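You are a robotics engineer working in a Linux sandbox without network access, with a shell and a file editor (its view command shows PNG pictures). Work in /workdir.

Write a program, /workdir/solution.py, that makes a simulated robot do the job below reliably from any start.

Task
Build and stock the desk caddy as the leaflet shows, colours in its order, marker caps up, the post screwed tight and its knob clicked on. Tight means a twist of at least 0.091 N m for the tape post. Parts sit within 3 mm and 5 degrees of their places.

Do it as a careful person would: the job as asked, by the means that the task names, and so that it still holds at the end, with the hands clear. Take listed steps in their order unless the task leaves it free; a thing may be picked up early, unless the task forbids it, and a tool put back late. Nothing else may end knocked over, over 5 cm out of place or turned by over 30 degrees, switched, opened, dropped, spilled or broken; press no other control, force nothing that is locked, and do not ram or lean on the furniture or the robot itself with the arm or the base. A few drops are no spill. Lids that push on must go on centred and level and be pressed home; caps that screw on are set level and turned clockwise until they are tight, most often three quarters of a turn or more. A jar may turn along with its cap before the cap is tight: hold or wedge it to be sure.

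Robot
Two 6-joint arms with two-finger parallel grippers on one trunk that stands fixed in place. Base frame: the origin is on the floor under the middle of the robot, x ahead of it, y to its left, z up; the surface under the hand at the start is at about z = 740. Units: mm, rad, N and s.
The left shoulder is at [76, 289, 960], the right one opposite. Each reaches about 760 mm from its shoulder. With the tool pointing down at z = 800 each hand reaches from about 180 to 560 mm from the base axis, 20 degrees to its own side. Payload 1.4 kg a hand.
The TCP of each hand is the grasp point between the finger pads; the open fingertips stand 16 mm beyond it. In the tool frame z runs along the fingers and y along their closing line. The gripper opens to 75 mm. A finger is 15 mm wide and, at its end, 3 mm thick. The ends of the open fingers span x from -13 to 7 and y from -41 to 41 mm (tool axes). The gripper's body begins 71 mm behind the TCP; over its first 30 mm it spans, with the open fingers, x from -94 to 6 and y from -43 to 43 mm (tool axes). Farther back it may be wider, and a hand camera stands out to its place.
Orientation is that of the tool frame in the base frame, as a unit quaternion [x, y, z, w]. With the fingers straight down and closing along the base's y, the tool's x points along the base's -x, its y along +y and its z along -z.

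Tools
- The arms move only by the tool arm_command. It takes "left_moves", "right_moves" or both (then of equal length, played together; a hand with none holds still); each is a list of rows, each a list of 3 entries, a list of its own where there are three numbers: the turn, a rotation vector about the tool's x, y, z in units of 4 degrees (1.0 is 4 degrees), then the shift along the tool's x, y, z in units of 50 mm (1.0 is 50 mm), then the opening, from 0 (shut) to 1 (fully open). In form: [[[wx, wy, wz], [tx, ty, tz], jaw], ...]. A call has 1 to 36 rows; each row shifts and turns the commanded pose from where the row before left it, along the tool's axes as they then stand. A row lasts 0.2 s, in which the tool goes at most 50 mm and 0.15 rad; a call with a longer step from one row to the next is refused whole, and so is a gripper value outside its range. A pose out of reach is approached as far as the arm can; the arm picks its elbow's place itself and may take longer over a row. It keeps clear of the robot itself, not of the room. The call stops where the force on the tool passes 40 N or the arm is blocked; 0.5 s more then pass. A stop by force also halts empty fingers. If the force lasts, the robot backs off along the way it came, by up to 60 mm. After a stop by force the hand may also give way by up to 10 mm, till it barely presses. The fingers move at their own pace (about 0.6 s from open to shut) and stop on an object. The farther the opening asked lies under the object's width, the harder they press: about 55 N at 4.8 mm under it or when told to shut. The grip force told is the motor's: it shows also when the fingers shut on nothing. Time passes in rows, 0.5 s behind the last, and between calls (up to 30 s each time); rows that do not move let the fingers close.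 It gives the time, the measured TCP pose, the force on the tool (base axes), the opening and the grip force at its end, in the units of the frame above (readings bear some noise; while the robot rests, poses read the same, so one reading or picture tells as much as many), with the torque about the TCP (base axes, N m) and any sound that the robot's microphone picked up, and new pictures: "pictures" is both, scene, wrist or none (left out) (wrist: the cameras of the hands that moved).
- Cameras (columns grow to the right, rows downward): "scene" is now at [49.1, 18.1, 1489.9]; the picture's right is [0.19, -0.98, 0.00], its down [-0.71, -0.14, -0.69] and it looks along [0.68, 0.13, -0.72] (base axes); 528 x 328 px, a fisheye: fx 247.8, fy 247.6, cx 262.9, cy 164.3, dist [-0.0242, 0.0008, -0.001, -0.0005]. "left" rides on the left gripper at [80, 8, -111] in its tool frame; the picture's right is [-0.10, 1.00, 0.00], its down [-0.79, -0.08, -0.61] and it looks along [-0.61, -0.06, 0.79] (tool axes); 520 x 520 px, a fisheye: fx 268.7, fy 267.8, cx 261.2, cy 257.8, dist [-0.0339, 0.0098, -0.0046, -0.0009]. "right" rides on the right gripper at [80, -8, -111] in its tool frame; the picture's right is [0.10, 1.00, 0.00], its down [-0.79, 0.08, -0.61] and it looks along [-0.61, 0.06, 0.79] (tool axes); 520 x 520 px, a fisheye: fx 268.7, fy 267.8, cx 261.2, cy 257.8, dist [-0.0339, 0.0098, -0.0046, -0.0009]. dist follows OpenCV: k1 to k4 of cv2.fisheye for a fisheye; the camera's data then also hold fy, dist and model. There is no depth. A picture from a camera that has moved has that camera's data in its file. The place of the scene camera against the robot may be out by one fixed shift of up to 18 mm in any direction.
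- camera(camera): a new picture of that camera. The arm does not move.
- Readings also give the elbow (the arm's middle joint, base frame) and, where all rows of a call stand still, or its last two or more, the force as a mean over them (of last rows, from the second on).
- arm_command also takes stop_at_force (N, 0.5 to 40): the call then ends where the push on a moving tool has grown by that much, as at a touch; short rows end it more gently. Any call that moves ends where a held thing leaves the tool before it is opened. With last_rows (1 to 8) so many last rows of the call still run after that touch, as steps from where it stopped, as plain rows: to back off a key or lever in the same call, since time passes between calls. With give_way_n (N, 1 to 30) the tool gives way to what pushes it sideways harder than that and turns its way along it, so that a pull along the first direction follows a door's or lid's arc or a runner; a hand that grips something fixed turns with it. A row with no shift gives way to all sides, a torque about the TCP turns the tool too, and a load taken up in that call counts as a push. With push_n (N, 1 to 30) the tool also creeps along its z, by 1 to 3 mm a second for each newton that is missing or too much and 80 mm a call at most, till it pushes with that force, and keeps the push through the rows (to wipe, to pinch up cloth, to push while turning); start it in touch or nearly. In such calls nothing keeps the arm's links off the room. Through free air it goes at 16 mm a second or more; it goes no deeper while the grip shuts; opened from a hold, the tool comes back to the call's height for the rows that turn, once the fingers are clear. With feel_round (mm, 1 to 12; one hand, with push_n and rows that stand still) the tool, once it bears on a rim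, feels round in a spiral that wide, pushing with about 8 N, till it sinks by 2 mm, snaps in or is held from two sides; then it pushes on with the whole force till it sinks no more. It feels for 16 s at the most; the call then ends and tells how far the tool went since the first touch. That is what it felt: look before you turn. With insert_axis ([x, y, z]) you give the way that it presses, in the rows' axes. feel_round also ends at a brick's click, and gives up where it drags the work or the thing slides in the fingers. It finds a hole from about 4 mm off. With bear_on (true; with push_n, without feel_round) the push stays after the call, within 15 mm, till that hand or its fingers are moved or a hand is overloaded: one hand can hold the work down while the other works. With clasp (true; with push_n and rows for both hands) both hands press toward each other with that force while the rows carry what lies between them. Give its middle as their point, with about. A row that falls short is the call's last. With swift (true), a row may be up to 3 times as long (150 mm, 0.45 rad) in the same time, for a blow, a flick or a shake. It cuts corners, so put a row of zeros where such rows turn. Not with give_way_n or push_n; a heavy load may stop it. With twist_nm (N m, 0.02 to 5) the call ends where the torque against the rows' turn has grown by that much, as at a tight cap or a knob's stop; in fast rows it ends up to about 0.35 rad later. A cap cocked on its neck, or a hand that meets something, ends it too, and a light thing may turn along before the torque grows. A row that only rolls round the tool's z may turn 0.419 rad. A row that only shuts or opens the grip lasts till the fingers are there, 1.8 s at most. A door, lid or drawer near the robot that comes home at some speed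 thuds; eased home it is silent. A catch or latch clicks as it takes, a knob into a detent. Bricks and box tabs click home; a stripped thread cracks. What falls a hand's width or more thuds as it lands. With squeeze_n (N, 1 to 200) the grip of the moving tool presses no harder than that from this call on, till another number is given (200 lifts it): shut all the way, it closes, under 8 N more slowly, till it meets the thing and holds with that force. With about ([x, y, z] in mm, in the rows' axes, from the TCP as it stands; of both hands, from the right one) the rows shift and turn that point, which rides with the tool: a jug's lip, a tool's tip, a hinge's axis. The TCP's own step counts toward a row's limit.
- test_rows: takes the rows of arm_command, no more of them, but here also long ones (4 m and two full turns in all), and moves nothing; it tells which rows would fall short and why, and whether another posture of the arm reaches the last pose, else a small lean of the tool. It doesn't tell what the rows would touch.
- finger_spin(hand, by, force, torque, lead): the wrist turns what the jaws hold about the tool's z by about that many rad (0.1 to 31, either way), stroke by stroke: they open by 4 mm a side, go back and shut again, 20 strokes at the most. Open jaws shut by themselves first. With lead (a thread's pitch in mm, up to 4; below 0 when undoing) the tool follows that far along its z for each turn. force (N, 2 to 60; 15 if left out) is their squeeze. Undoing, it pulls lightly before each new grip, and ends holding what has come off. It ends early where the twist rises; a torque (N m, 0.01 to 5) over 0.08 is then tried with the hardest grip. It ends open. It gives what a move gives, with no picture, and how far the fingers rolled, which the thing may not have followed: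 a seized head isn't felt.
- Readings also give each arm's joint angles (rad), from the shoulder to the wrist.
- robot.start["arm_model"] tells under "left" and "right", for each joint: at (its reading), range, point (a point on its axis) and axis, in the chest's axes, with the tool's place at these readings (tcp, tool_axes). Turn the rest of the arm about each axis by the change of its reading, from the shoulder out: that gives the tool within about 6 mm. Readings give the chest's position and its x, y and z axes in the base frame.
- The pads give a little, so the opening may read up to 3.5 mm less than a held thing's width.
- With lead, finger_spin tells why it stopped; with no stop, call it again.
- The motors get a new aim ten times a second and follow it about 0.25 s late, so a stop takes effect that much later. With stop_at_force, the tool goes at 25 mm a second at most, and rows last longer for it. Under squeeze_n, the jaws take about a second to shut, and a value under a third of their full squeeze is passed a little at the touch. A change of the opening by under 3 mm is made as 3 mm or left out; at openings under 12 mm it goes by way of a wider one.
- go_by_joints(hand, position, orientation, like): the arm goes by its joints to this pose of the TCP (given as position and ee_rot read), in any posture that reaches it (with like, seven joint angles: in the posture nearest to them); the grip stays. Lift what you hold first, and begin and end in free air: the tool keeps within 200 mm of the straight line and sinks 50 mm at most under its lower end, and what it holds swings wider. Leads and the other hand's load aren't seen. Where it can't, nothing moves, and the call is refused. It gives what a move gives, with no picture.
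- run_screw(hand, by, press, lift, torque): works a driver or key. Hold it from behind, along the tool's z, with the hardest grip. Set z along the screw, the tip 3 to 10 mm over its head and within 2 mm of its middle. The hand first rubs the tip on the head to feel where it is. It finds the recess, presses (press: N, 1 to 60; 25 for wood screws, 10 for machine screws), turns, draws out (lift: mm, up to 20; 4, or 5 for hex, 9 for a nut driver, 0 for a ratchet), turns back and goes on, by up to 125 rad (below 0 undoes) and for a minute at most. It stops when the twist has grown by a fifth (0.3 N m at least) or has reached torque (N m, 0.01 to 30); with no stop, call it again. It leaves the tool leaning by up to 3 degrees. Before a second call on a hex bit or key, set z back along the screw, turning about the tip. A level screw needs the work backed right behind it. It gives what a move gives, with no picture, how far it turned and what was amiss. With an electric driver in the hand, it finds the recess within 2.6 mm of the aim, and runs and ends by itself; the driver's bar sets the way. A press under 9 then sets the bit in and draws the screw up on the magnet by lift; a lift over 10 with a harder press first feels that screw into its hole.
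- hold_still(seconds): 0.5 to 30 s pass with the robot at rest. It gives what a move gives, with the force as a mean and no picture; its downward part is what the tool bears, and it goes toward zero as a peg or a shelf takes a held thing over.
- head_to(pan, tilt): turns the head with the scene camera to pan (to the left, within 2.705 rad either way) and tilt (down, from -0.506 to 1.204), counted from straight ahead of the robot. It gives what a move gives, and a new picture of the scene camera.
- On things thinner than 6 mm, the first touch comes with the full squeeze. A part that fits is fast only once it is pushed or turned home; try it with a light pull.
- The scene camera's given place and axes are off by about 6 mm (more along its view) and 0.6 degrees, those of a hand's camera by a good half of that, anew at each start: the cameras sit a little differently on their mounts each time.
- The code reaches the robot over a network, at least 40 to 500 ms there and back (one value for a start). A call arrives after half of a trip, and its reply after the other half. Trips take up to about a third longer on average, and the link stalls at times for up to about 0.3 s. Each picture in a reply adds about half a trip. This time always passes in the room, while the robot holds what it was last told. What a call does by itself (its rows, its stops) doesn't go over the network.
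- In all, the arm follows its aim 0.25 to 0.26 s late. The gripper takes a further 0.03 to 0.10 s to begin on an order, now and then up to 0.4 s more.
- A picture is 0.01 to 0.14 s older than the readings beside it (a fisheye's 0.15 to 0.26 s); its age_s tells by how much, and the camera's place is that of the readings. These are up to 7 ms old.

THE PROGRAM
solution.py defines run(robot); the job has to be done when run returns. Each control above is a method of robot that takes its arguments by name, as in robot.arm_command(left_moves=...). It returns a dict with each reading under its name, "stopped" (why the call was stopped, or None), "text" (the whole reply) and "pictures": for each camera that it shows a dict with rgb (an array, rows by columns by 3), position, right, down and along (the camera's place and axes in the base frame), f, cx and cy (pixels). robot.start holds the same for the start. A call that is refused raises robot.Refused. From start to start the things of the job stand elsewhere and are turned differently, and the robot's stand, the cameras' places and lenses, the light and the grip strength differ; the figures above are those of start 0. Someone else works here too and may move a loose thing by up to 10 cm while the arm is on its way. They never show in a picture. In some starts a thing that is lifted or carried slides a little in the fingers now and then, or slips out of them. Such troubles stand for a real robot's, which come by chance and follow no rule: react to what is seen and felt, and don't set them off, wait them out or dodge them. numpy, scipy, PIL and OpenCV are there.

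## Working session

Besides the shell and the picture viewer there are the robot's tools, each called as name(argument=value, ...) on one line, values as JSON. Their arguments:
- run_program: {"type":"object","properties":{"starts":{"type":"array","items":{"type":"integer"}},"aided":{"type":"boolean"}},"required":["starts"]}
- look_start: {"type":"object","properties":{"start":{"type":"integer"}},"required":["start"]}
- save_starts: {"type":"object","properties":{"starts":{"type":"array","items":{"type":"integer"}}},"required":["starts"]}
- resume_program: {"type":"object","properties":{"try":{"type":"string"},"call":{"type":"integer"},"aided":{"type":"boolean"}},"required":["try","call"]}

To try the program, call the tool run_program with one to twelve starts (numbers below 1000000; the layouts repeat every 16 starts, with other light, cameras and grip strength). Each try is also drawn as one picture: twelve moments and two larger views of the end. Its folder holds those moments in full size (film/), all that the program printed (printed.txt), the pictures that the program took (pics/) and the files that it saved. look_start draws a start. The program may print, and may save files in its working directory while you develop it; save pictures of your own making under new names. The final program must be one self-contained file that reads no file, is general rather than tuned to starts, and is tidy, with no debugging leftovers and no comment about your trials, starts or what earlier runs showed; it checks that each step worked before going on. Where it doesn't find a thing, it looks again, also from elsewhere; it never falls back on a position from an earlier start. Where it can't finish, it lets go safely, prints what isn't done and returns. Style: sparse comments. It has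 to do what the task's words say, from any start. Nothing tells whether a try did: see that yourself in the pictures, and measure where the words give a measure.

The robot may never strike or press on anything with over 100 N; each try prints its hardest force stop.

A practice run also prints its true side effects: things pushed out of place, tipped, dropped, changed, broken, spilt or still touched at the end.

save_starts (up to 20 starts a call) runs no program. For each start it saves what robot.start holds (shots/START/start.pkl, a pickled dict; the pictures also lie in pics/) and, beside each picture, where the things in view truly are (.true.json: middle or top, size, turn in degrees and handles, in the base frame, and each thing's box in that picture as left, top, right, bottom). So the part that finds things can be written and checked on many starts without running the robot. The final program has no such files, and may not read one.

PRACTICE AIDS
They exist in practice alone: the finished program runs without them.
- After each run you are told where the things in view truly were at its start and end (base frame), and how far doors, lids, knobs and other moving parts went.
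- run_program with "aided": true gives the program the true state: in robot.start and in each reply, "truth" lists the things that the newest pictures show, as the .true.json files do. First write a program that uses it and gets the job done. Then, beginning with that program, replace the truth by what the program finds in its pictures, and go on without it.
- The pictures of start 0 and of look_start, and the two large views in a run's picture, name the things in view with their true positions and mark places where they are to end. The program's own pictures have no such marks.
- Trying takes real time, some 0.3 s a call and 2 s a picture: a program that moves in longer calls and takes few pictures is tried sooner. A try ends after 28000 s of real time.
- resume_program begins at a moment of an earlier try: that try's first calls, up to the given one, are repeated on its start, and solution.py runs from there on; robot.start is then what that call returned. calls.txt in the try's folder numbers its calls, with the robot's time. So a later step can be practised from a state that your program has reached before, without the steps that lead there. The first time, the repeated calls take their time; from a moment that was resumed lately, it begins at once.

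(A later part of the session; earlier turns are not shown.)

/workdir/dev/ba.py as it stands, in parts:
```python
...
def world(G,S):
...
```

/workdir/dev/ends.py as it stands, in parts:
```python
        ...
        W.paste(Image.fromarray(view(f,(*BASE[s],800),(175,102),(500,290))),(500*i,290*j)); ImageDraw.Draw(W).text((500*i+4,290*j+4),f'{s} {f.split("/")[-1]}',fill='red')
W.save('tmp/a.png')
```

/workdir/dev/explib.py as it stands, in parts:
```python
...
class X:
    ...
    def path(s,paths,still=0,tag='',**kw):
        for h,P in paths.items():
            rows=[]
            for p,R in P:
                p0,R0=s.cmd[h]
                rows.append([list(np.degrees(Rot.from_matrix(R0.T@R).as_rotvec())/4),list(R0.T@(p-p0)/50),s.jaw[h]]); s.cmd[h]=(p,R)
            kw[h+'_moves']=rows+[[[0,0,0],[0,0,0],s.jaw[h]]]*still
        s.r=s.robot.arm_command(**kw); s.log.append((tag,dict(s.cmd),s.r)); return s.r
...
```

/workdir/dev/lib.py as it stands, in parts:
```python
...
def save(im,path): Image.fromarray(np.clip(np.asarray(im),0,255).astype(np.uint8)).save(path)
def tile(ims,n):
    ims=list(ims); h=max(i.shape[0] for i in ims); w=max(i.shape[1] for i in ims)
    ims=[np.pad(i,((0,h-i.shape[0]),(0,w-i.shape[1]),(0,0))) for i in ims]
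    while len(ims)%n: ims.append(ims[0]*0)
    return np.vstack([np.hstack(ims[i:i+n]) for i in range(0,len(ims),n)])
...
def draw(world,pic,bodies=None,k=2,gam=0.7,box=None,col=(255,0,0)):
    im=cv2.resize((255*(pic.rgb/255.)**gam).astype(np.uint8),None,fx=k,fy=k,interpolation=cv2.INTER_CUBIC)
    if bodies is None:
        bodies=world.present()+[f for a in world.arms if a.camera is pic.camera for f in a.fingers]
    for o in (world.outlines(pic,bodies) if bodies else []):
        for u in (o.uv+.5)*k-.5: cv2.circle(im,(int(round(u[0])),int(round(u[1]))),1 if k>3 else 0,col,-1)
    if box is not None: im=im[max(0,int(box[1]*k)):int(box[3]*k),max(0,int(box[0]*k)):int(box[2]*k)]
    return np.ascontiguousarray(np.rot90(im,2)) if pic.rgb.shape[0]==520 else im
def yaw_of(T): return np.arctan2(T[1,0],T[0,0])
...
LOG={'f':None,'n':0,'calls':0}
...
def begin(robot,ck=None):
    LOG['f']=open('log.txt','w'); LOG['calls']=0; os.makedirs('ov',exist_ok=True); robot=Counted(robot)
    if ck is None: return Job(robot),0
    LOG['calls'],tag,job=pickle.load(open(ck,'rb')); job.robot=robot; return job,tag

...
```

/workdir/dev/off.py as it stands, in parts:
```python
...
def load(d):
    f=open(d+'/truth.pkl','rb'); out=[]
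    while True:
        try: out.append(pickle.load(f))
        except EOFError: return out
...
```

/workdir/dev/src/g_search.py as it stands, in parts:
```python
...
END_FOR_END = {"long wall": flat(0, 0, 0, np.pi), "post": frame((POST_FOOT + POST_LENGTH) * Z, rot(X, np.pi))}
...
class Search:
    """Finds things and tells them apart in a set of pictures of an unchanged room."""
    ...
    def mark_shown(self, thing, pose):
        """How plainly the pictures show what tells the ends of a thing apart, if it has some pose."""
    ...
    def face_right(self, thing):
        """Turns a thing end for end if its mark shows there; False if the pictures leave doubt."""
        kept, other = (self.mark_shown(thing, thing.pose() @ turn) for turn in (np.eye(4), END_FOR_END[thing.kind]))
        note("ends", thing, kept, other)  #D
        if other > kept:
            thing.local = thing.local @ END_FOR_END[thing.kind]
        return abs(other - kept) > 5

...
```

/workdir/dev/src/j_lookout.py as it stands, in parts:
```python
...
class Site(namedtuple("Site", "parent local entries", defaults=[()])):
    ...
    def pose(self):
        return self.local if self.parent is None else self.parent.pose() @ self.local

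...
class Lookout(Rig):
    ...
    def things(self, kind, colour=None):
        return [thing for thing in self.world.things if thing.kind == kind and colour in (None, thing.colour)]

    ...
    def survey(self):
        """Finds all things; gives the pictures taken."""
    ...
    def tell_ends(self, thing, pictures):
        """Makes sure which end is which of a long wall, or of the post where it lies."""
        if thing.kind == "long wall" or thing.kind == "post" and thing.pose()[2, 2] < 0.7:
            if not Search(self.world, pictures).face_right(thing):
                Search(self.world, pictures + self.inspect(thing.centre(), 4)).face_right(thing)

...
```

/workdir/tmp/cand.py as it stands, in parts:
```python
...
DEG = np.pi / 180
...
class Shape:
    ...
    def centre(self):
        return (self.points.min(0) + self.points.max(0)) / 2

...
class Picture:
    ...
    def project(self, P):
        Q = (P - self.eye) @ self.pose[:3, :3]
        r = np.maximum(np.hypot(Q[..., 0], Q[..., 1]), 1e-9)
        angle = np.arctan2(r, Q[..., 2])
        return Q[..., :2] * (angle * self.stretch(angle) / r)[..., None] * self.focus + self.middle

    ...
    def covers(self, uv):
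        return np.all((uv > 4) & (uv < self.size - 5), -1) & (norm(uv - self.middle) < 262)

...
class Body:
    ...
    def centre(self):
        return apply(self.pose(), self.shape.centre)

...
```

```bash
cd /workdir; grep -h " ends long" runs/05[123]_*/log.txt | awk '{print $1,$5,$6}' | tr '\n' ';' | fold -w 200; echo; cat dev/src/d_picture.py | sed -n 1,132p
```

```text
[33] 0.56 42.48;[33] 2.43 29.28;[33] 0.26 34.87;[33] -0.31 21.85;[33] -4.30 40.42;[33] -2.21 34.46;[33] -0.80 43.54;[33] 0.21 34.66;[33] -0.36 17.36;[33] 0.71 14.84;[33] -2.05 4.52;[33] 0.63 16.65;[33
] -0.38 18.59;[33] -0.24 15.92;[33] -0.52 24.16;[33] 0.01 7.89;[33] -0.36 18.48;[33] -0.20 15.92;[33] -1.44 37.86;[33] 1.29 38.96;[33] 0.32 22.04;[33] 0.19 22.06;[33] -2.85 42.63;[33] 0.77 31.94;[33] 
-1.78 53.48;[33] 0.64 27.51;[33] -0.10 20.64;[33] -0.73 12.35;[33] -0.82 28.38;[33] -1.12 11.82;[77] 41.15 -0.28;[100] 32.03 -0.45;[33] -0.95 6.56;[33] -0.32 13.47;[33] 0.31 16.59;[33] 0.35 16.54;[33]
 -0.56 19.10;[33] 0.21 16.24;[33] -0.10 28.62;[33] 0.52 15.58;[33] -1.05 51.67;[33] -0.13 25.58;[33] -1.66 40.65;[33] -0.54 33.75;[33] 0.13 17.82;[33] 0.13 13.49;[33] -3.41 59.54;[33] -0.22 36.92;[33]
 0.04 22.20;[33] -0.28 15.53;[33] -0.06 35.44;[33] 0.35 16.36;[33] 1.17 50.42;[33] -0.71 19.53;[33] -1.43 40.09;[33] 0.36 22.41;[33] 0.24 25.42;[33] 0.05 22.36;
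# ---------------------------------------------------------------- pictures

# Each colour from its palest to its deepest tint, as log(red / green) and log(blue / green), and its log brightness.
COLOURS = {
    "table": ((0.12, -0.10), (0.30, -0.32), (4.2, 5.1)), "wood": ((0.04, -0.22), (0.22, -0.44), (5.1, 5.6)),
    "grey": ((-0.05, 0.04), (0.02, -0.04), (4.4, 5.5)), "cream": ((0.0, 0.0), (0.06, -0.12), (4.5, 5.6)),
    "white": ((-0.03, 0.02), (0.04, -0.07), (5.15, 5.6)), "black": ((0.0, 0.0), (0.12, -0.12), (2.0, 4.2)),
    "teal": ((-0.16, -0.04), (-0.55, -0.12), (3.8, 5.6)), "blue": ((-0.18, 0.14), (-0.6, 0.5), (3.8, 5.5)),
    "green": ((-0.18, -0.38), (-0.45, -0.9), (3.8, 5.5)), "red": ((0.55, -0.1), (1.25, -0.1), (4.0, 5.5)),
    "purple": ((0.1, 0.14), (0.33, 0.5), (4.0, 5.6)), "orange": ((0.17, -0.38), (0.7, -1.15), (4.3, 5.6)),
    "yellow": ((0.02, -0.5), (0.25, -1.5), (4.2, 5.6)), "pink": ((0.2, 0.12), (0.6, 0.03), (4.3, 5.6)),
}


@cache
def colour_chances(colour):
    """How likely each entry of a table of all pixel values is to show a colour, or one of several."""
    if isinstance(colour, tuple):
        return np.max([colour_chances(c) for c in colour], 0)
    levels = np.log(((np.arange(40) + 0.5) / 2.5) ** 2 + 8)
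    r, g, b = (a.ravel() for a in np.meshgrid(levels, levels, levels, indexing="ij"))
    tint, light = np.c_[r - g, b - g], np.max([r, g, b], 0)

    def chance(pale, deep, lights):
        way = np.subtract(deep, pale)
        nearest = pale + np.clip((tint - pale) @ way / (way @ way), 0, 1)[:, None] * way
        off = norm(tint - nearest) / (0.04 + 0.07 * norm(nearest))
        return np.exp(-0.5 * (off ** 2 + ((light - np.clip(light, *lights)) / 0.16) ** 2))
    own = chance(*COLOURS[colour])
    return (own / (own + 0.05 + chance(*COLOURS["table"]))).astype(np.float32)


class Picture:
    """One fisheye picture; its camera is a body whose pose is being estimated."""

    def __init__(self, data, camera):
        self.camera, self.rgb = camera, np.asarray(data["rgb"])
        self.focus = np.array([data["f"], data.get("fy", data["f"])])
        self.middle = np.array([data["cx"], data["cy"]])
        self.distortion = np.array(data.get("dist", np.zeros(4)), float)
        self.smooth = cv2.GaussianBlur(self.rgb.astype(np.float32), (0, 0), 0.6)
        self.size, self.robot = np.array(self.rgb.shape[1::-1]), []
        self.aim()

    def aim(self, pose=None):
        self.pose = self.camera.pose() if pose is None else pose
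        self.eye = self.pose[:3, 3]

    def stretch(self, angle):
        t = np.minimum(angle * angle, 1.7)
        k = self.distortion
        return 1 + t * (k[0] + t * (k[1] + t * (k[2] + t * k[3])))

    def project(self, P):
        Q = (P - self.eye) @ self.pose[:3, :3]
        r = np.maximum(np.hypot(Q[..., 0], Q[..., 1]), 1e-9)
        angle = np.arctan2(r, Q[..., 2])
        return Q[..., :2] * (angle * self.stretch(angle) / r)[..., None] * self.focus + self.middle

    def rays(self, uv):
        m = (uv - self.middle) / self.focus
        angle = norm(m)
        for _ in range(6):
            angle = norm(m) / self.stretch(angle)
        return np.concatenate([unit(m) * np.sin(angle)[..., None], np.cos(angle)[..., None]], -1) @ self.pose[:3, :3].T

    def flow(self, P):
        """Pixels of points, and how they shift with a small motion of the points about the origin."""
        uv = self.project(P)
        G = np.stack([self.project(P + 0.01 * e) - uv for e in (X, Y, Z)], -1) / 0.01
        return uv, np.concatenate([G, np.cross(P[:, None], G)], -1)

    def covers(self, uv):
        return np.all((uv > 4) & (uv < self.size - 5), -1) & (norm(uv - self.middle) < 262)

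    def index(self, uv):
        u, v = np.moveaxis(np.clip(uv + 0.5, 0, self.size - 1).astype(np.int32), -1, 0)
        return v, u

    @cached_property
    def ridges(self):
        """For eight directions, how well each pixel looks like an edge across that direction."""
        image = cv2.GaussianBlur(np.log(self.smooth + 20), (0, 0), 0.9)
        gx, gy = cv2.Sobel(image, -1, 1, 0, scale=1 / 8), cv2.Sobel(image, -1, 0, 1, scale=1 / 8)
        xx, xy, yy = (cv2.transform(a * b, np.ones((1, 3))) for a, b in ((gx, gx), (gx, gy), (gy, gy)))
        strength = [np.minimum(np.sqrt(np.abs(c * c * xx + 2 * c * s * xy + s * s * yy)) / 0.14, 1)
                    for c, s, _ in spokes(16)[:8].astype(np.float32)]
        return np.array([cv2.GaussianBlur(strength[i] - strength[i - 4], (0, 0), 0.9) for i in range(8)])

    @cached_property
    def palette(self):
        """Each pixel's place in the table of all pixel values."""
        r, g, b = np.moveaxis(np.minimum(np.sqrt(self.smooth) * 2.5, 39).astype(np.int32), -1, 0)
        return (r * 40 + g) * 40 + b

    @cached_property
    def darkness(self):
        """How much darker each pixel is than its surroundings, from 0 to 1."""
        light = self.smooth.max(-1)
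        return np.clip(np.log((cv2.medianBlur(light.astype(np.uint8), 51) + 8.0) / (light + 8)) / 0.4 - 0.35, 0, 0.75)

    def chances(self, colour, pixels=np.s_[:]):
        chances = colour_chances(colour)[self.palette[pixels]]
        return np.maximum(chances, self.darkness[pixels]) if "black" in colour else chances

    def likeness(self, colour, uv):
        return self.chances(colour, self.index(uv))

    def colour_at(self, uv):
        return self.smooth[self.index(uv)]

    def ridge_at(self, uv, normals):
        sector = np.round(np.arctan2(normals[..., 1], normals[..., 0]) * 8 / np.pi).astype(int) % 8
        return self.ridges[(sector,) + self.index(uv)]

    def edges_near(self, uv, normals, reach):
        """For each point the offset of the best edge along its normal, less the bloom of its bright side, and a weight."""
        steps = np.arange(-np.ceil(reach.max()) - 1, np.ceil(reach.max()) + 1.01, 0.5)
        across = 0
        for aside in (-1, 0, 1):
            at = (uv[:, None] + steps[:, None] * normals[:, None] + aside * (normals[:, None, ::-1] * (1, -1))).astype(np.float32)
            across = across + cv2.remap(self.smooth, at[..., 0], at[..., 1], cv2.INTER_LINEAR, borderMode=cv2.BORDER_REPLICATE) / 3
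        slope = norm(across[:, 2:] - across[:, :-2])
        contrast = slope[:, 1:-1] / (across[:, 2:-2].mean(-1) + 25)
        peak = (slope[:, 1:-1] >= slope[:, :-2]) & (slope[:, 1:-1] > slope[:, 2:]) & (np.abs(steps[2:-2]) <= reach[:, None])
        merit = peak * np.minimum(contrast, 0.25) * np.exp(-0.5 * (steps[2:-2] / (0.6 * reach[:, None])) ** 2)
        i, j = np.arange(len(uv)), merit.argmax(1)
        a, b, c = slope[i, j], slope[i, j + 1], slope[i, j + 2]
        weight = np.clip((contrast[i, j] - 0.03) / 0.1, 0, 1) * peak[i, j]
        before, after = (across[i, np.clip(j + 2 + k, 0, len(steps) - 1)].mean(-1) for k in (-3, 3))
        bloom = 0.8 * (before - after) / (before + after + 20)
        return (steps[j + 2] + 0.25 * (a - c) / np.minimum(a - 2 * b + c, -1e-6) - bloom) * (weight > 0), weight
```

```bash
cd /workdir; python - <<'EOF'
import sys; sys.path.insert(0,'dev')
from lib import *
d='runs/055_start439/pics/'
names=['010_left','021_left','028_right','039_right','046_right','050_right','058_left','061_left','100_left','121_left','126_right','153_right']
ims=[]
for n in names:
    im=np.array(Image.open(d+n+'.png').convert('RGB')); im=np.ascontiguousarray(np.rot90(im,2)); cv2.putText(im,n,(5,20),0,0.6,(255,255,0),2); ims.append(im)
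save(tile(ims,4),'tmp/a.png')
EOF
```

```text
(no output)
```

View /workdir/tmp/a.png

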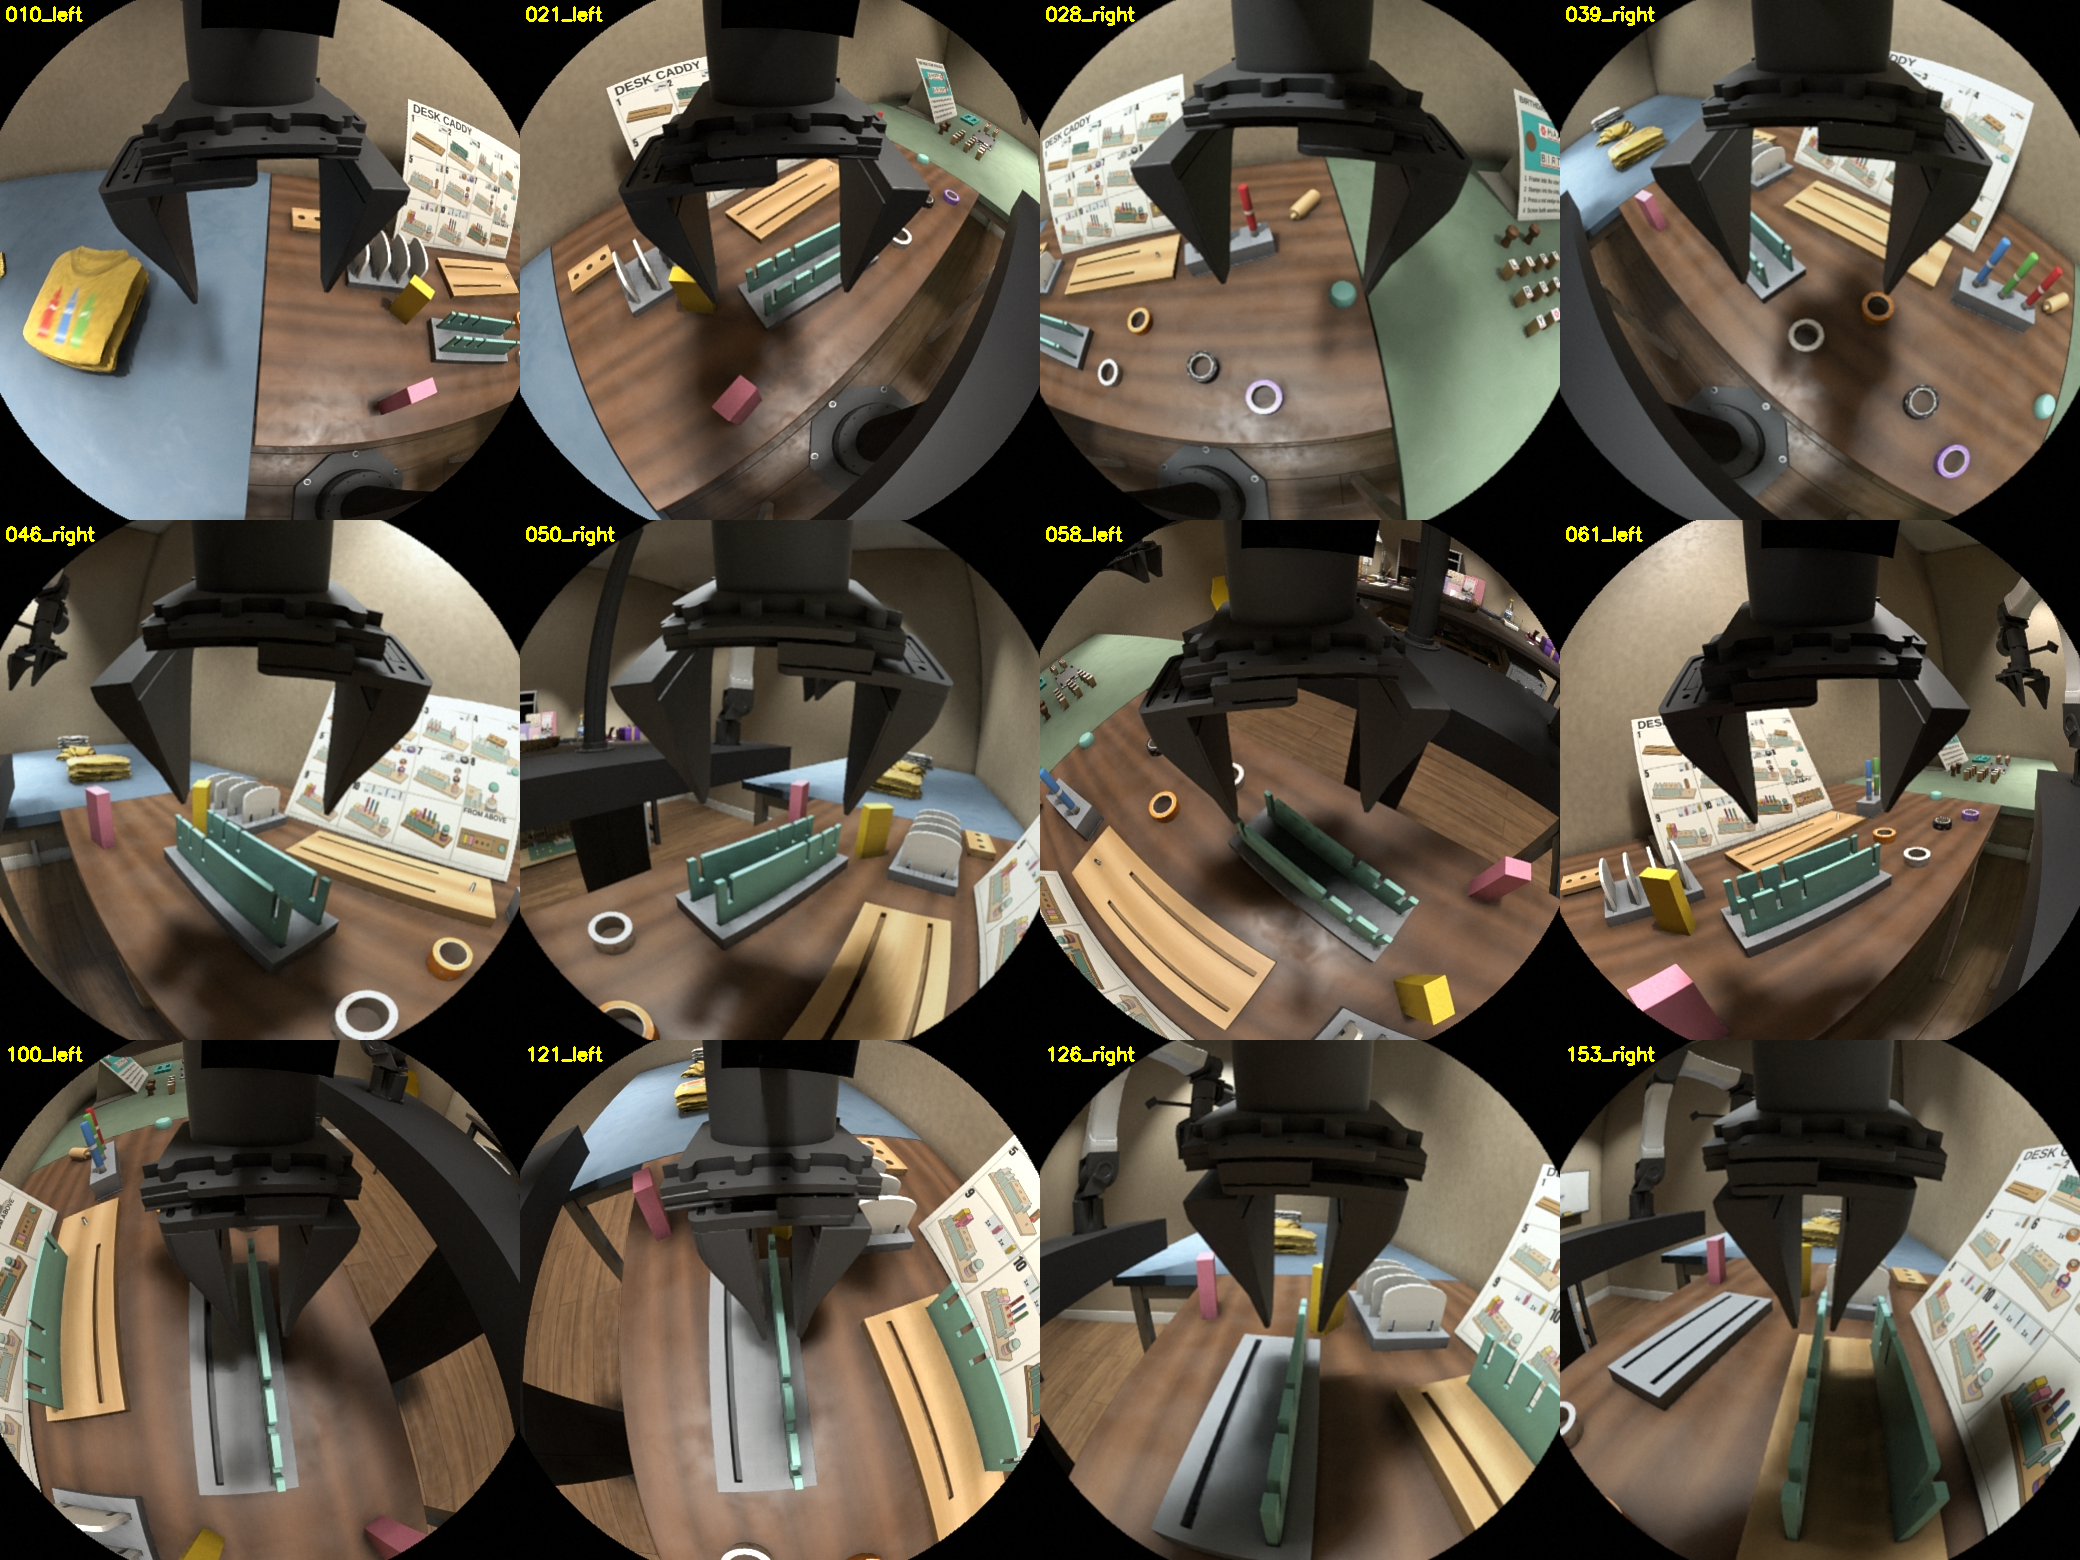

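```bash
cd /workdir; cat > solution.py <<'EOF'
import sys; sys.path.insert(0,'/workdir/dev')
from lib import *
def dump(job,pictures,name):
    r,job.robot=job.robot,None
    for p in pictures:
        for k in ('ridges','palette','darkness'): p.__dict__.pop(k,None)
    pickle.dump((job,pictures),open(name,'wb')); job.robot=r
def run(robot):
    job,first=begin(robot)
    real=job.tell_ends
    job.tell_ends=lambda thing,pictures: None
    pictures=job.survey()
    del job.tell_ends
    dump(job,pictures,'survey.pkl')
    for thing in job.things('long wall'):
        Search(job.world,pictures).face_right(thing)
EOF
sed -n 1,60p dev/src/g_search.py
```

```text
# ---------------------------------------------------------------- finding things

WORK_AREA, FARTHEST, CONVINCING = ((130, -640), (800, 640)), 730.0, 0.15
UPRIGHT_BONUS = {"roll": 0.9, "memo": 0.9}
END_FOR_END = {"long wall": flat(0, 0, 0, np.pi), "post": frame((POST_FOOT + POST_LENGTH) * Z, rot(X, np.pi))}
ON_TABLE, ASLANT = loose(8, 0.15, 0.1, 5), loose(5, 2, 2, 3)


class Search:
    """Finds things and tells them apart in a set of pictures of an unchanged room."""

    def __init__(self, world, pictures):
        self.world, self.pictures, self.rng = world, pictures, world.rng
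        for picture in pictures:
            outlines = world.outlines(picture, world.present())
            if outlines:
                root = adjoint(frame(picture.eye)) * loose(4, 4, 0.5, 0.5)
                picture.aim(inverse(motion(climb([(picture, outlines)], root @ root.T, self.rng)[0])) @ picture.pose)

    @staticmethod
    def unclaimed(picture, blockers, height):
        """The pixels that are not covered by known things that reach over a height."""
        mask = np.zeros(picture.rgb.shape[:2], np.uint8)
        for _, solid, pose, _ in blockers:
            P = apply(pose, solid.points)
            if P[:, 2].max() > height and ((P - picture.eye) @ picture.pose[:3, 2]).min() > 0:
                cv2.fillConvexPoly(mask, cv2.convexHull(picture.project(P).round().astype(np.int32)), 1)
        return cv2.dilate(mask, np.ones((3, 3))) == 0

    def guesses(self, thing, picture, rest, turns, area):
        """The most promising poses of a resting thing with all that it carries, by its colours and upper edges."""
        floor = apply(rest, thing.shape.points)[:, 2].min()
        free = self.unclaimed(picture, self.world.blockers(picture, thing.family()), floor + 3)
        parts = [(body, rest @ inverse(thing.pose()) @ body.pose()) for body in thing.family()]
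        spots = [(body.colour, apply(T, s[:, 0]), s[:, 1] @ T[:3, :3].T) for body, T in parts
                 for s in [self.rng.permutation(body.shape.spots)[:24 // len(parts) + 3]]]
        edges = self.rng.permutation(np.concatenate([apply(T, body.shape.upper_edges(T[2, :3])) for body, T in parts]))[:48]
        hue = picture.chances(tuple(c for body, _ in parts for c in np.atleast_1d(body.colour).tolist())) * free
        places = grid(*(np.arange(a, b, thing.shape.step) for a, b in zip(*area)), [0])
        places = places[np.minimum(*(norm(places - shoulder(side) * (1, 1, 0)) for side in (1, -1))) < FARTHEST]
        uv = picture.project(places + apply(rest, thing.shape.centre)[2] * Z)
        places = places[picture.covers(uv) & (cv2.dilate(cv2.blur(hue, (5, 5)), np.ones((21, 21)))[picture.index(uv)] > 0.15)]
        scores = np.zeros((len(turns), len(places)))
        for score, R in zip(scores, spin(2, turns)):
            seen, total = 0, 0
            for colour, points, normals in spots:
                P = places[:, None] + points @ R.T
                facing = ((picture.eye - P) * (normals @ R.T)).sum(-1) > 0.25 * norm(picture.eye - P)
                uv = picture.project(P)
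                use = facing & picture.covers(uv) & free[picture.index(uv)]
                score += (picture.likeness(colour, uv) * use).sum(1)
                seen, total = seen + use.sum(1), total + facing.sum(1)
            score /= 0.7 * seen + 0.3 * total + 1
            score[score < 0.1] = 0
            uv, on = (picture.project(places[score > 0, None] + edges[:, i] @ R.T) for i in (0, 1))
            use = picture.covers(uv) & free[picture.index(uv)]
            ridge = (picture.ridge_at(uv, (on - uv)[..., ::-1] * (-1, 1)) * use).sum(1) / (0.6 * use.sum(1) + 0.4 * len(edges))
            score[score > 0] = (score[score > 0] + 0.3) * (ridge + 0.04)
        enough = max(0.05, 0.3 * scores.max(initial=0))
        for _ in range(8):
```

run_program(starts=[439])

```text
start 439: the program ran to its end; ended at 86 s after 33 calls; force stops 0; side effects: none; picture: runs/056_start439/film.png
truly, at the start (base frame, mm): caddy base middle [544.0, -81.0, 753.0], turned -87.0 degrees; long caddy wall middle [367.0, 44.0, 772.0], turned -98.0 degrees; long caddy wall middle [409.0, 38.0, 772.0], turned -98.0 degrees; caddy cross wall middle [549.0, 266.0, 777.0], turned -3.0 degrees; caddy cross wall middle [547.0, 228.0, 777.0], turned -3.0 degrees; caddy cross wall middle [545.0, 190.0, 777.0], turned -3.0 degrees; caddy cross wall middle [544.0, 152.0, 777.0], turned -3.0 degrees; marker plate middle [647.0, 325.0, 748.0], turned 90.0 degrees; red felt marker middle [551.0, -367.0, 805.0], turned -78.0 degrees; blue felt marker middle [532.0, -277.0, 805.0], turned -78.0 degrees; green felt marker middle [542.0, -322.0, 805.0], turned -78.0 degrees; yellow memo block middle [455.0, 193.0, 779.0], turned 136.0 degrees; pink memo block middle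 [305.0, 233.0, 779.0], turned -168.0 degrees; purple tape roll middle [313.0, -372.0, 747.0], turned 59.0 degrees; orange tape roll middle [426.0, -177.0, 747.0], turned -135.0 degrees; black tape roll middle [355.0, -293.0, 747.0], turned 63.0 degrees
truly, at the end (base frame, mm): caddy base middle [544.0, -81.0, 753.0], turned -87.0 degrees; long caddy wall middle [367.0, 44.0, 772.0], turned -98.0 degrees; long caddy wall middle [409.0, 38.0, 772.0], turned -98.0 degrees; caddy cross wall middle [549.0, 266.0, 777.0], turned -3.0 degrees; caddy cross wall middle [547.0, 228.0, 777.0], turned -3.0 degrees; caddy cross wall middle [545.0, 190.0, 777.0], turned -3.0 degrees; caddy cross wall middle [544.0, 152.0, 777.0], turned -3.0 degrees; marker plate middle [647.0, 325.0, 748.0], turned 90.0 degrees; red felt marker middle [551.0, -367.0, 805.0], turned -78.0 degrees; blue felt marker middle [532.0, -277.0, 805.0], turned -78.0 degrees; green felt marker middle [542.0, -322.0, 805.0], turned -78.0 degrees; yellow memo block middle [455.0, 193.0, 779.0], turned 136.0 degrees; pink memo block middle [305.0, 233.0, 779.0], turned -168.0 degrees; purple tape roll middle [313.0, -372.0, 747.0], turned 59.0 degrees; orange tape roll middle [426.0, -177.0, 747.0], turned -135.0 degrees; black tape roll middle [355.0, -293.0, 747.0], turned 63.0 degrees
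```

```bash
cd /workdir; cat runs/056_start439/log.txt | cut -c1-200; grep -n "def merit" -A16 dev/src/g_search.py; cat > dev/en1.py <<'EOF'
import sys; sys.path.insert(0,'/workdir/dev')
from lib import *
job,pictures=pickle.load(open(sys.argv[1],'rb'))
S=Search(job.world,pictures); ims=[]
for thing in job.things('long wall'):
    print(thing.pose()[:3,3],yaw_of(thing.pose())/DEG,thing.local[:3,3])
    for p in pictures:
        S.pictures=[p]; print('  ',np.array([S.mark_shown(thing,thing.pose()@t) for t in (np.eye(4),END_FOR_END['long wall'])]))
for p in pictures:
    uv=p.project(job.things('long rack')[0].centre())
    if p.covers(uv): ims.append(draw(job.world,p,job.things('long wall'),k=4,box=(uv[0]-75,uv[1]-65,uv[0]+75,uv[1]+65)))
save(tile(ims,3),'/workdir/tmp/a.png')
EOF
python dev/en1.py runs/056_start439/survey.pkl
```

```text
[5] find leaflet (71.4)
[5] find base (58.5)
[5] find long rack (27.9)
[5] find cross rack (23.4)
[5] find marker rack (25.9)
[5] find plate (41.7)
[33] find memo (52.1 48.4)
[33] find knob (63.5)
[33] find post (41.1)
[33] find roll (61.8 54.7 50.1 39.2)
[33] ends long wall -1.54 44.66
[33] ends long wall 0.35 35.81
66:    def merit(self, thing, pose, pictures, spreads):
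67-        """How well a thing explains pictures near a pose, the share of it that shows, and the best pose there."""
68-        family, before, value, share = thing.family(), (thing.parent, thing.local), 0.0, 0.0
69-        thing.parent, thing.local = None, pose
70-        for spread in spreads:
71-            views = [(picture, outlines) for picture in pictures for outlines in [self.world.outlines(picture, family)] if outlines]
72-            if views:
73-                root = adjoint(frame(thing.centre())) * spread
74-                move, edges, colour = climb(views, root @ root.T, self.rng)
75-                centre = thing.centre() + move[:3] + np.cross(move[3:], thing.centre())
76-                thing.local = turned(shifted(thing.local, centre - thing.centre()), move[3:], centre)
77-                value, share = edges * (0.4 + 0.6 * colour), min(1.0, max(o.share for o in views[0][1]) / 0.8)
78-        pose, (thing.parent, thing.local) = thing.local, before
79-        return value, share, pose
80-
81-    def support(self, thing, pose):
82-        """How well all pictures bear out a pose."""
[425.86  45.07 743.92] 82.26146363145146 [  0.26 -21.18   3.99]
   [-0.03  2.21]
   [-0.23  2.27]
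   [-0.12  1.97]
   [-0.5  26.87]
   [ 0.17 12.34]
   [-0.05 -0.01]
   [-0.25 -0.25]
   [0.08 0.  ]
   [-0.56  0.  ]
[384.2   50.79 744.  ] 82.21902880190427 [ 0.25 20.88  4.01]
   [0.4  1.23]
   [-0.17  3.59]
   [0.74 3.83]
   [-0.18 16.78]
   [-1.04 12.15]
   [-0.  0.]
   [-0.32 -0.34]
   [0. 0.]
   [0. 0.]
```

View /workdir/tmp/a.png

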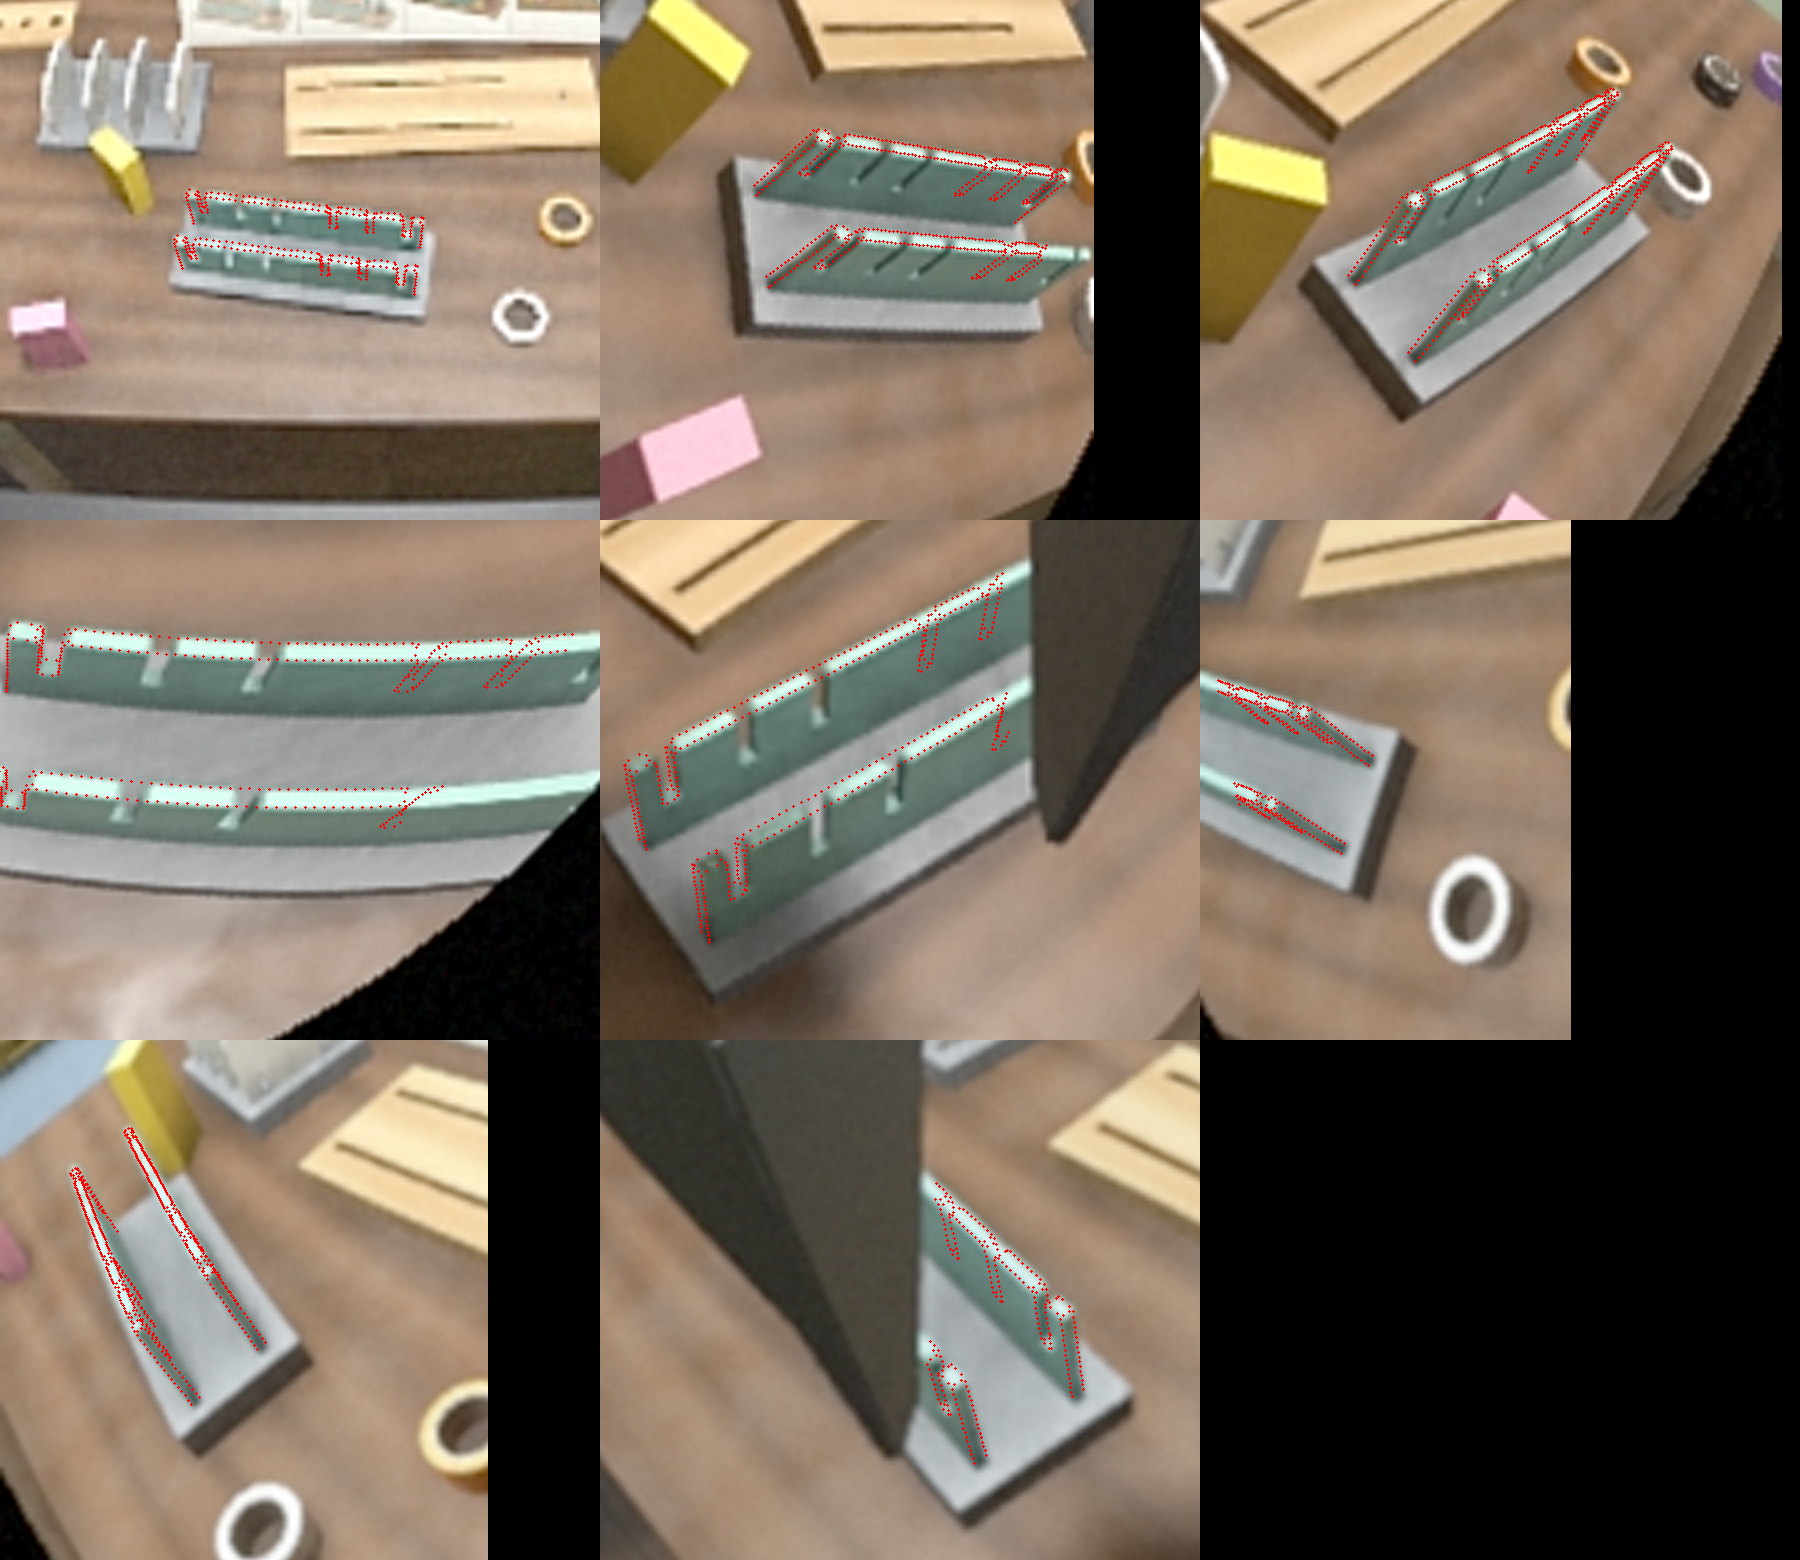

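```bash
cd /workdir; for n in 006_scene 010_left 017_left 021_left 039_right; do python - <<EOF
from PIL import Image; import numpy as np
a=np.array(Image.open('runs/055_start439/pics/$n.png')).astype(int); b=np.array(Image.open('runs/056_start439/pics/$n.png')).astype(int); print('$n',np.abs(a-b).mean())
EOF
done; cat runs/055_start439/pics/017_left.json | cut -c1-200; echo; cat runs/056_start439/pics/017_left.json | cut -c1-200; echo
cat > dev/en2.py <<'EOF'
import sys; sys.path.insert(0,'/workdir/dev')
from lib import *
LOG['f']=sys.stdout
job,pictures=pickle.load(open(sys.argv[1],'rb'))
job.inspect=lambda *a: print('INSPECT') or []
for thing in job.world.things: job.tell_ends(thing,pictures)
EOF
python dev/en2.py runs/056_start439/survey.pkl; sed -n 81,164p dev/src/g_search.py
```

```text
006_scene 3.6326585211874844
010_left 3.241028106508876
017_left 6.6279154339250494
021_left 6.440215729783038
039_right 4.679196252465483
{"position": [314.7, 123.1, 1055.0], "right": [-0.2241, 0.9475, 0.2281], "down": [0.5415, -0.0734, 0.8375], "along": [0.8103, 0.3112, -0.4966], "f": 268.7, "cx": 261.2, "cy": 257.8, "fy": 267.8, "dist

{"position": [312.4, 119.0, 1060.5], "right": [-0.2361, 0.9431, 0.2341], "down": [0.5438, -0.0713, 0.8361], "along": [0.8053, 0.3247, -0.4961], "f": 268.7, "cx": 261.2, "cy": 257.8, "fy": 267.8, "dist

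[0] ends post 32.20 2.85
[0] ends long wall -1.34 46.01
[0] ends long wall -0.74 37.89
    def support(self, thing, pose):
        """How well all pictures bear out a pose."""
        values, shares, _ = zip(*(self.merit(thing, pose, [picture], [loose(1.5, 0.5, 0, 1.5)]) for picture in self.pictures))
        values = np.multiply(values, [self.standing_out(thing, pose, picture) for picture in self.pictures])
        nearness = [min(1, 400 / norm(picture.eye - pose[:3, 3])) for picture in self.pictures]
        return np.average(values, weights=np.multiply(shares, nearness) ** 2 + 1e-9) * np.sqrt(max(shares))

    @staticmethod
    def standing_out(thing, pose, picture):
        """Less than 1 where a thing's own colour goes on all round it."""
        uv = picture.project(apply(pose, thing.shape.points))
        ways = spokes(24)[:, :2]
        around = uv[np.argmax(ways @ uv.T, 1)] + 7 * ways
        return 1 - 0.8 * picture.likeness(thing.colour, around).mean() ** 2

    def overlaps(self, thing, pose, kind=None):
        P = apply(pose, thing.shape.centre + 0.7 * (thing.shape.skin - thing.shape.centre))
        return any(solid.distance(apply(inverse(other.pose()), P)).min() < -1 for other in self.world.present()
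                   if other not in thing.family() and kind in (None, other.kind) for solid in other.shape.solids)

    def candidates(self, thing, rests, area, count):
        """The likeliest poses of a resting thing within an area, which is given by two corners."""
        found, poses = [], []
        for picture, (rest, turns) in product(self.pictures, rests):
            for guess in self.guesses(thing, picture, rest, turns, area):
                spread = loose(thing.shape.step, 0, 0, 7 * (len(turns) > 1))
                value, share, pose = self.merit(thing, guess, [picture], [spread, 0.4 * spread])
                found.append((value * np.sqrt(share), pose))
        for value, pose in sorted(found, key=lambda f: -f[0]):
            same = any(norm(apply(T, thing.shape.points) - apply(pose, thing.shape.points)).max() < 6 for T in poses)
            if value > 0.6 * CONVINCING and len(poses) < count and not same and not self.overlaps(thing, pose):
                poses.append(pose)
        return poses

    def assign(self, things, rated):
        """Gives things the best of some rated poses, each with its spread."""
        self.last = []  #D
        for value, pose, spread in sorted(rated, key=lambda r: -r[0]):
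            missing = [body for body in things if not body.known]
            if missing and not self.overlaps(missing[0], pose, missing[0].kind): self.last.append(value)  #D
            if missing and value > CONVINCING and not self.overlaps(missing[0], pose, missing[0].kind):
                missing[0].put(None, pose, spread)

    def find(self, things):
        """Looks for things of one kind that rest on the table in their usual way."""
        for thing in things:
            thing.known = thing is things[0]
        poses = self.candidates(things[0], USUAL_RESTS[things[0].kind], WORK_AREA, 4 + 3 * len(things))
        rated = [(self.support(things[0], pose), pose, ON_TABLE) for pose in poses]
        things[0].known = False
        self.assign(things, rated)

    def unexplained(self, picture):
        """A picture without the edges of the known things."""
        mask, picture = np.ones(picture.rgb.shape[:2], np.uint8), copy(picture)
        for o in self.world.outlines(picture, self.world.present()):
            for uv, way in zip(o.uv, o.normals[:, ::-1] * (2, -2)):
                cv2.line(mask, (uv - way).round().astype(int), (uv + way).round().astype(int), 0, 3)
        picture.ridges = np.minimum(picture.ridges, np.float32(0.1) + mask)
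        return picture

    def ledges(self, thing, area):
        """The heights of what a thing may have come to lie on, each with its part of an area."""
        tops = {}
        for other in self.world.present():
            P = apply(other.pose(), other.shape.skin)
            P = P[np.all((P[:, :2] > area[0]) & (P[:, :2] < area[1]), 1)]
            if other is not thing and other.kind != "leaflet" and len(P):
                top = np.percentile(P[:, 2], 97) - TABLE
                tops.setdefault(round(top / 14), []).extend([(*P[:, :2].min(0) - 20, top), (*P[:, :2].max(0) + 20, top)])
        return [(np.mean(P, 0)[2], (np.min(P, 0)[:2], np.max(P, 0)[:2])) for P in tops.values()]

    def find_fallen(self, thing, area, poses, near_poses):
        """Looks for a thing that has one of some poses, is near one of some others, or rests in any way within an area."""
        self.pictures = [self.unexplained(picture) for picture in self.pictures]
        thing.known, rests = True, USUAL_RESTS.get(thing.kind, []) + OTHER_RESTS.get(thing.kind, [])
        rated = [(self.support(thing, pose), pose, ASLANT) for pose in poses]
        on_table = [self.merit(thing, pose, self.pictures, [loose(3, 0, 0, 2)])[2] for pose in self.candidates(thing, rests, area, 5)]
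        rated += [(self.support(thing, pose), pose, ON_TABLE) for pose in on_table]
        if thing.kind in GRASPS:
            raised = [pose for height, part in self.ledges(thing, area)
                      for pose in self.candidates(thing, [(shifted(rest, height * Z), turns) for rest, turns in rests], part, 3)]
            for pose in on_table + raised + near_poses:
                pose = self.merit(thing, pose, self.pictures, np.outer((1, 0.7, 0.4, 0.15), loose(6, 6, 7, 4)))[2]
```

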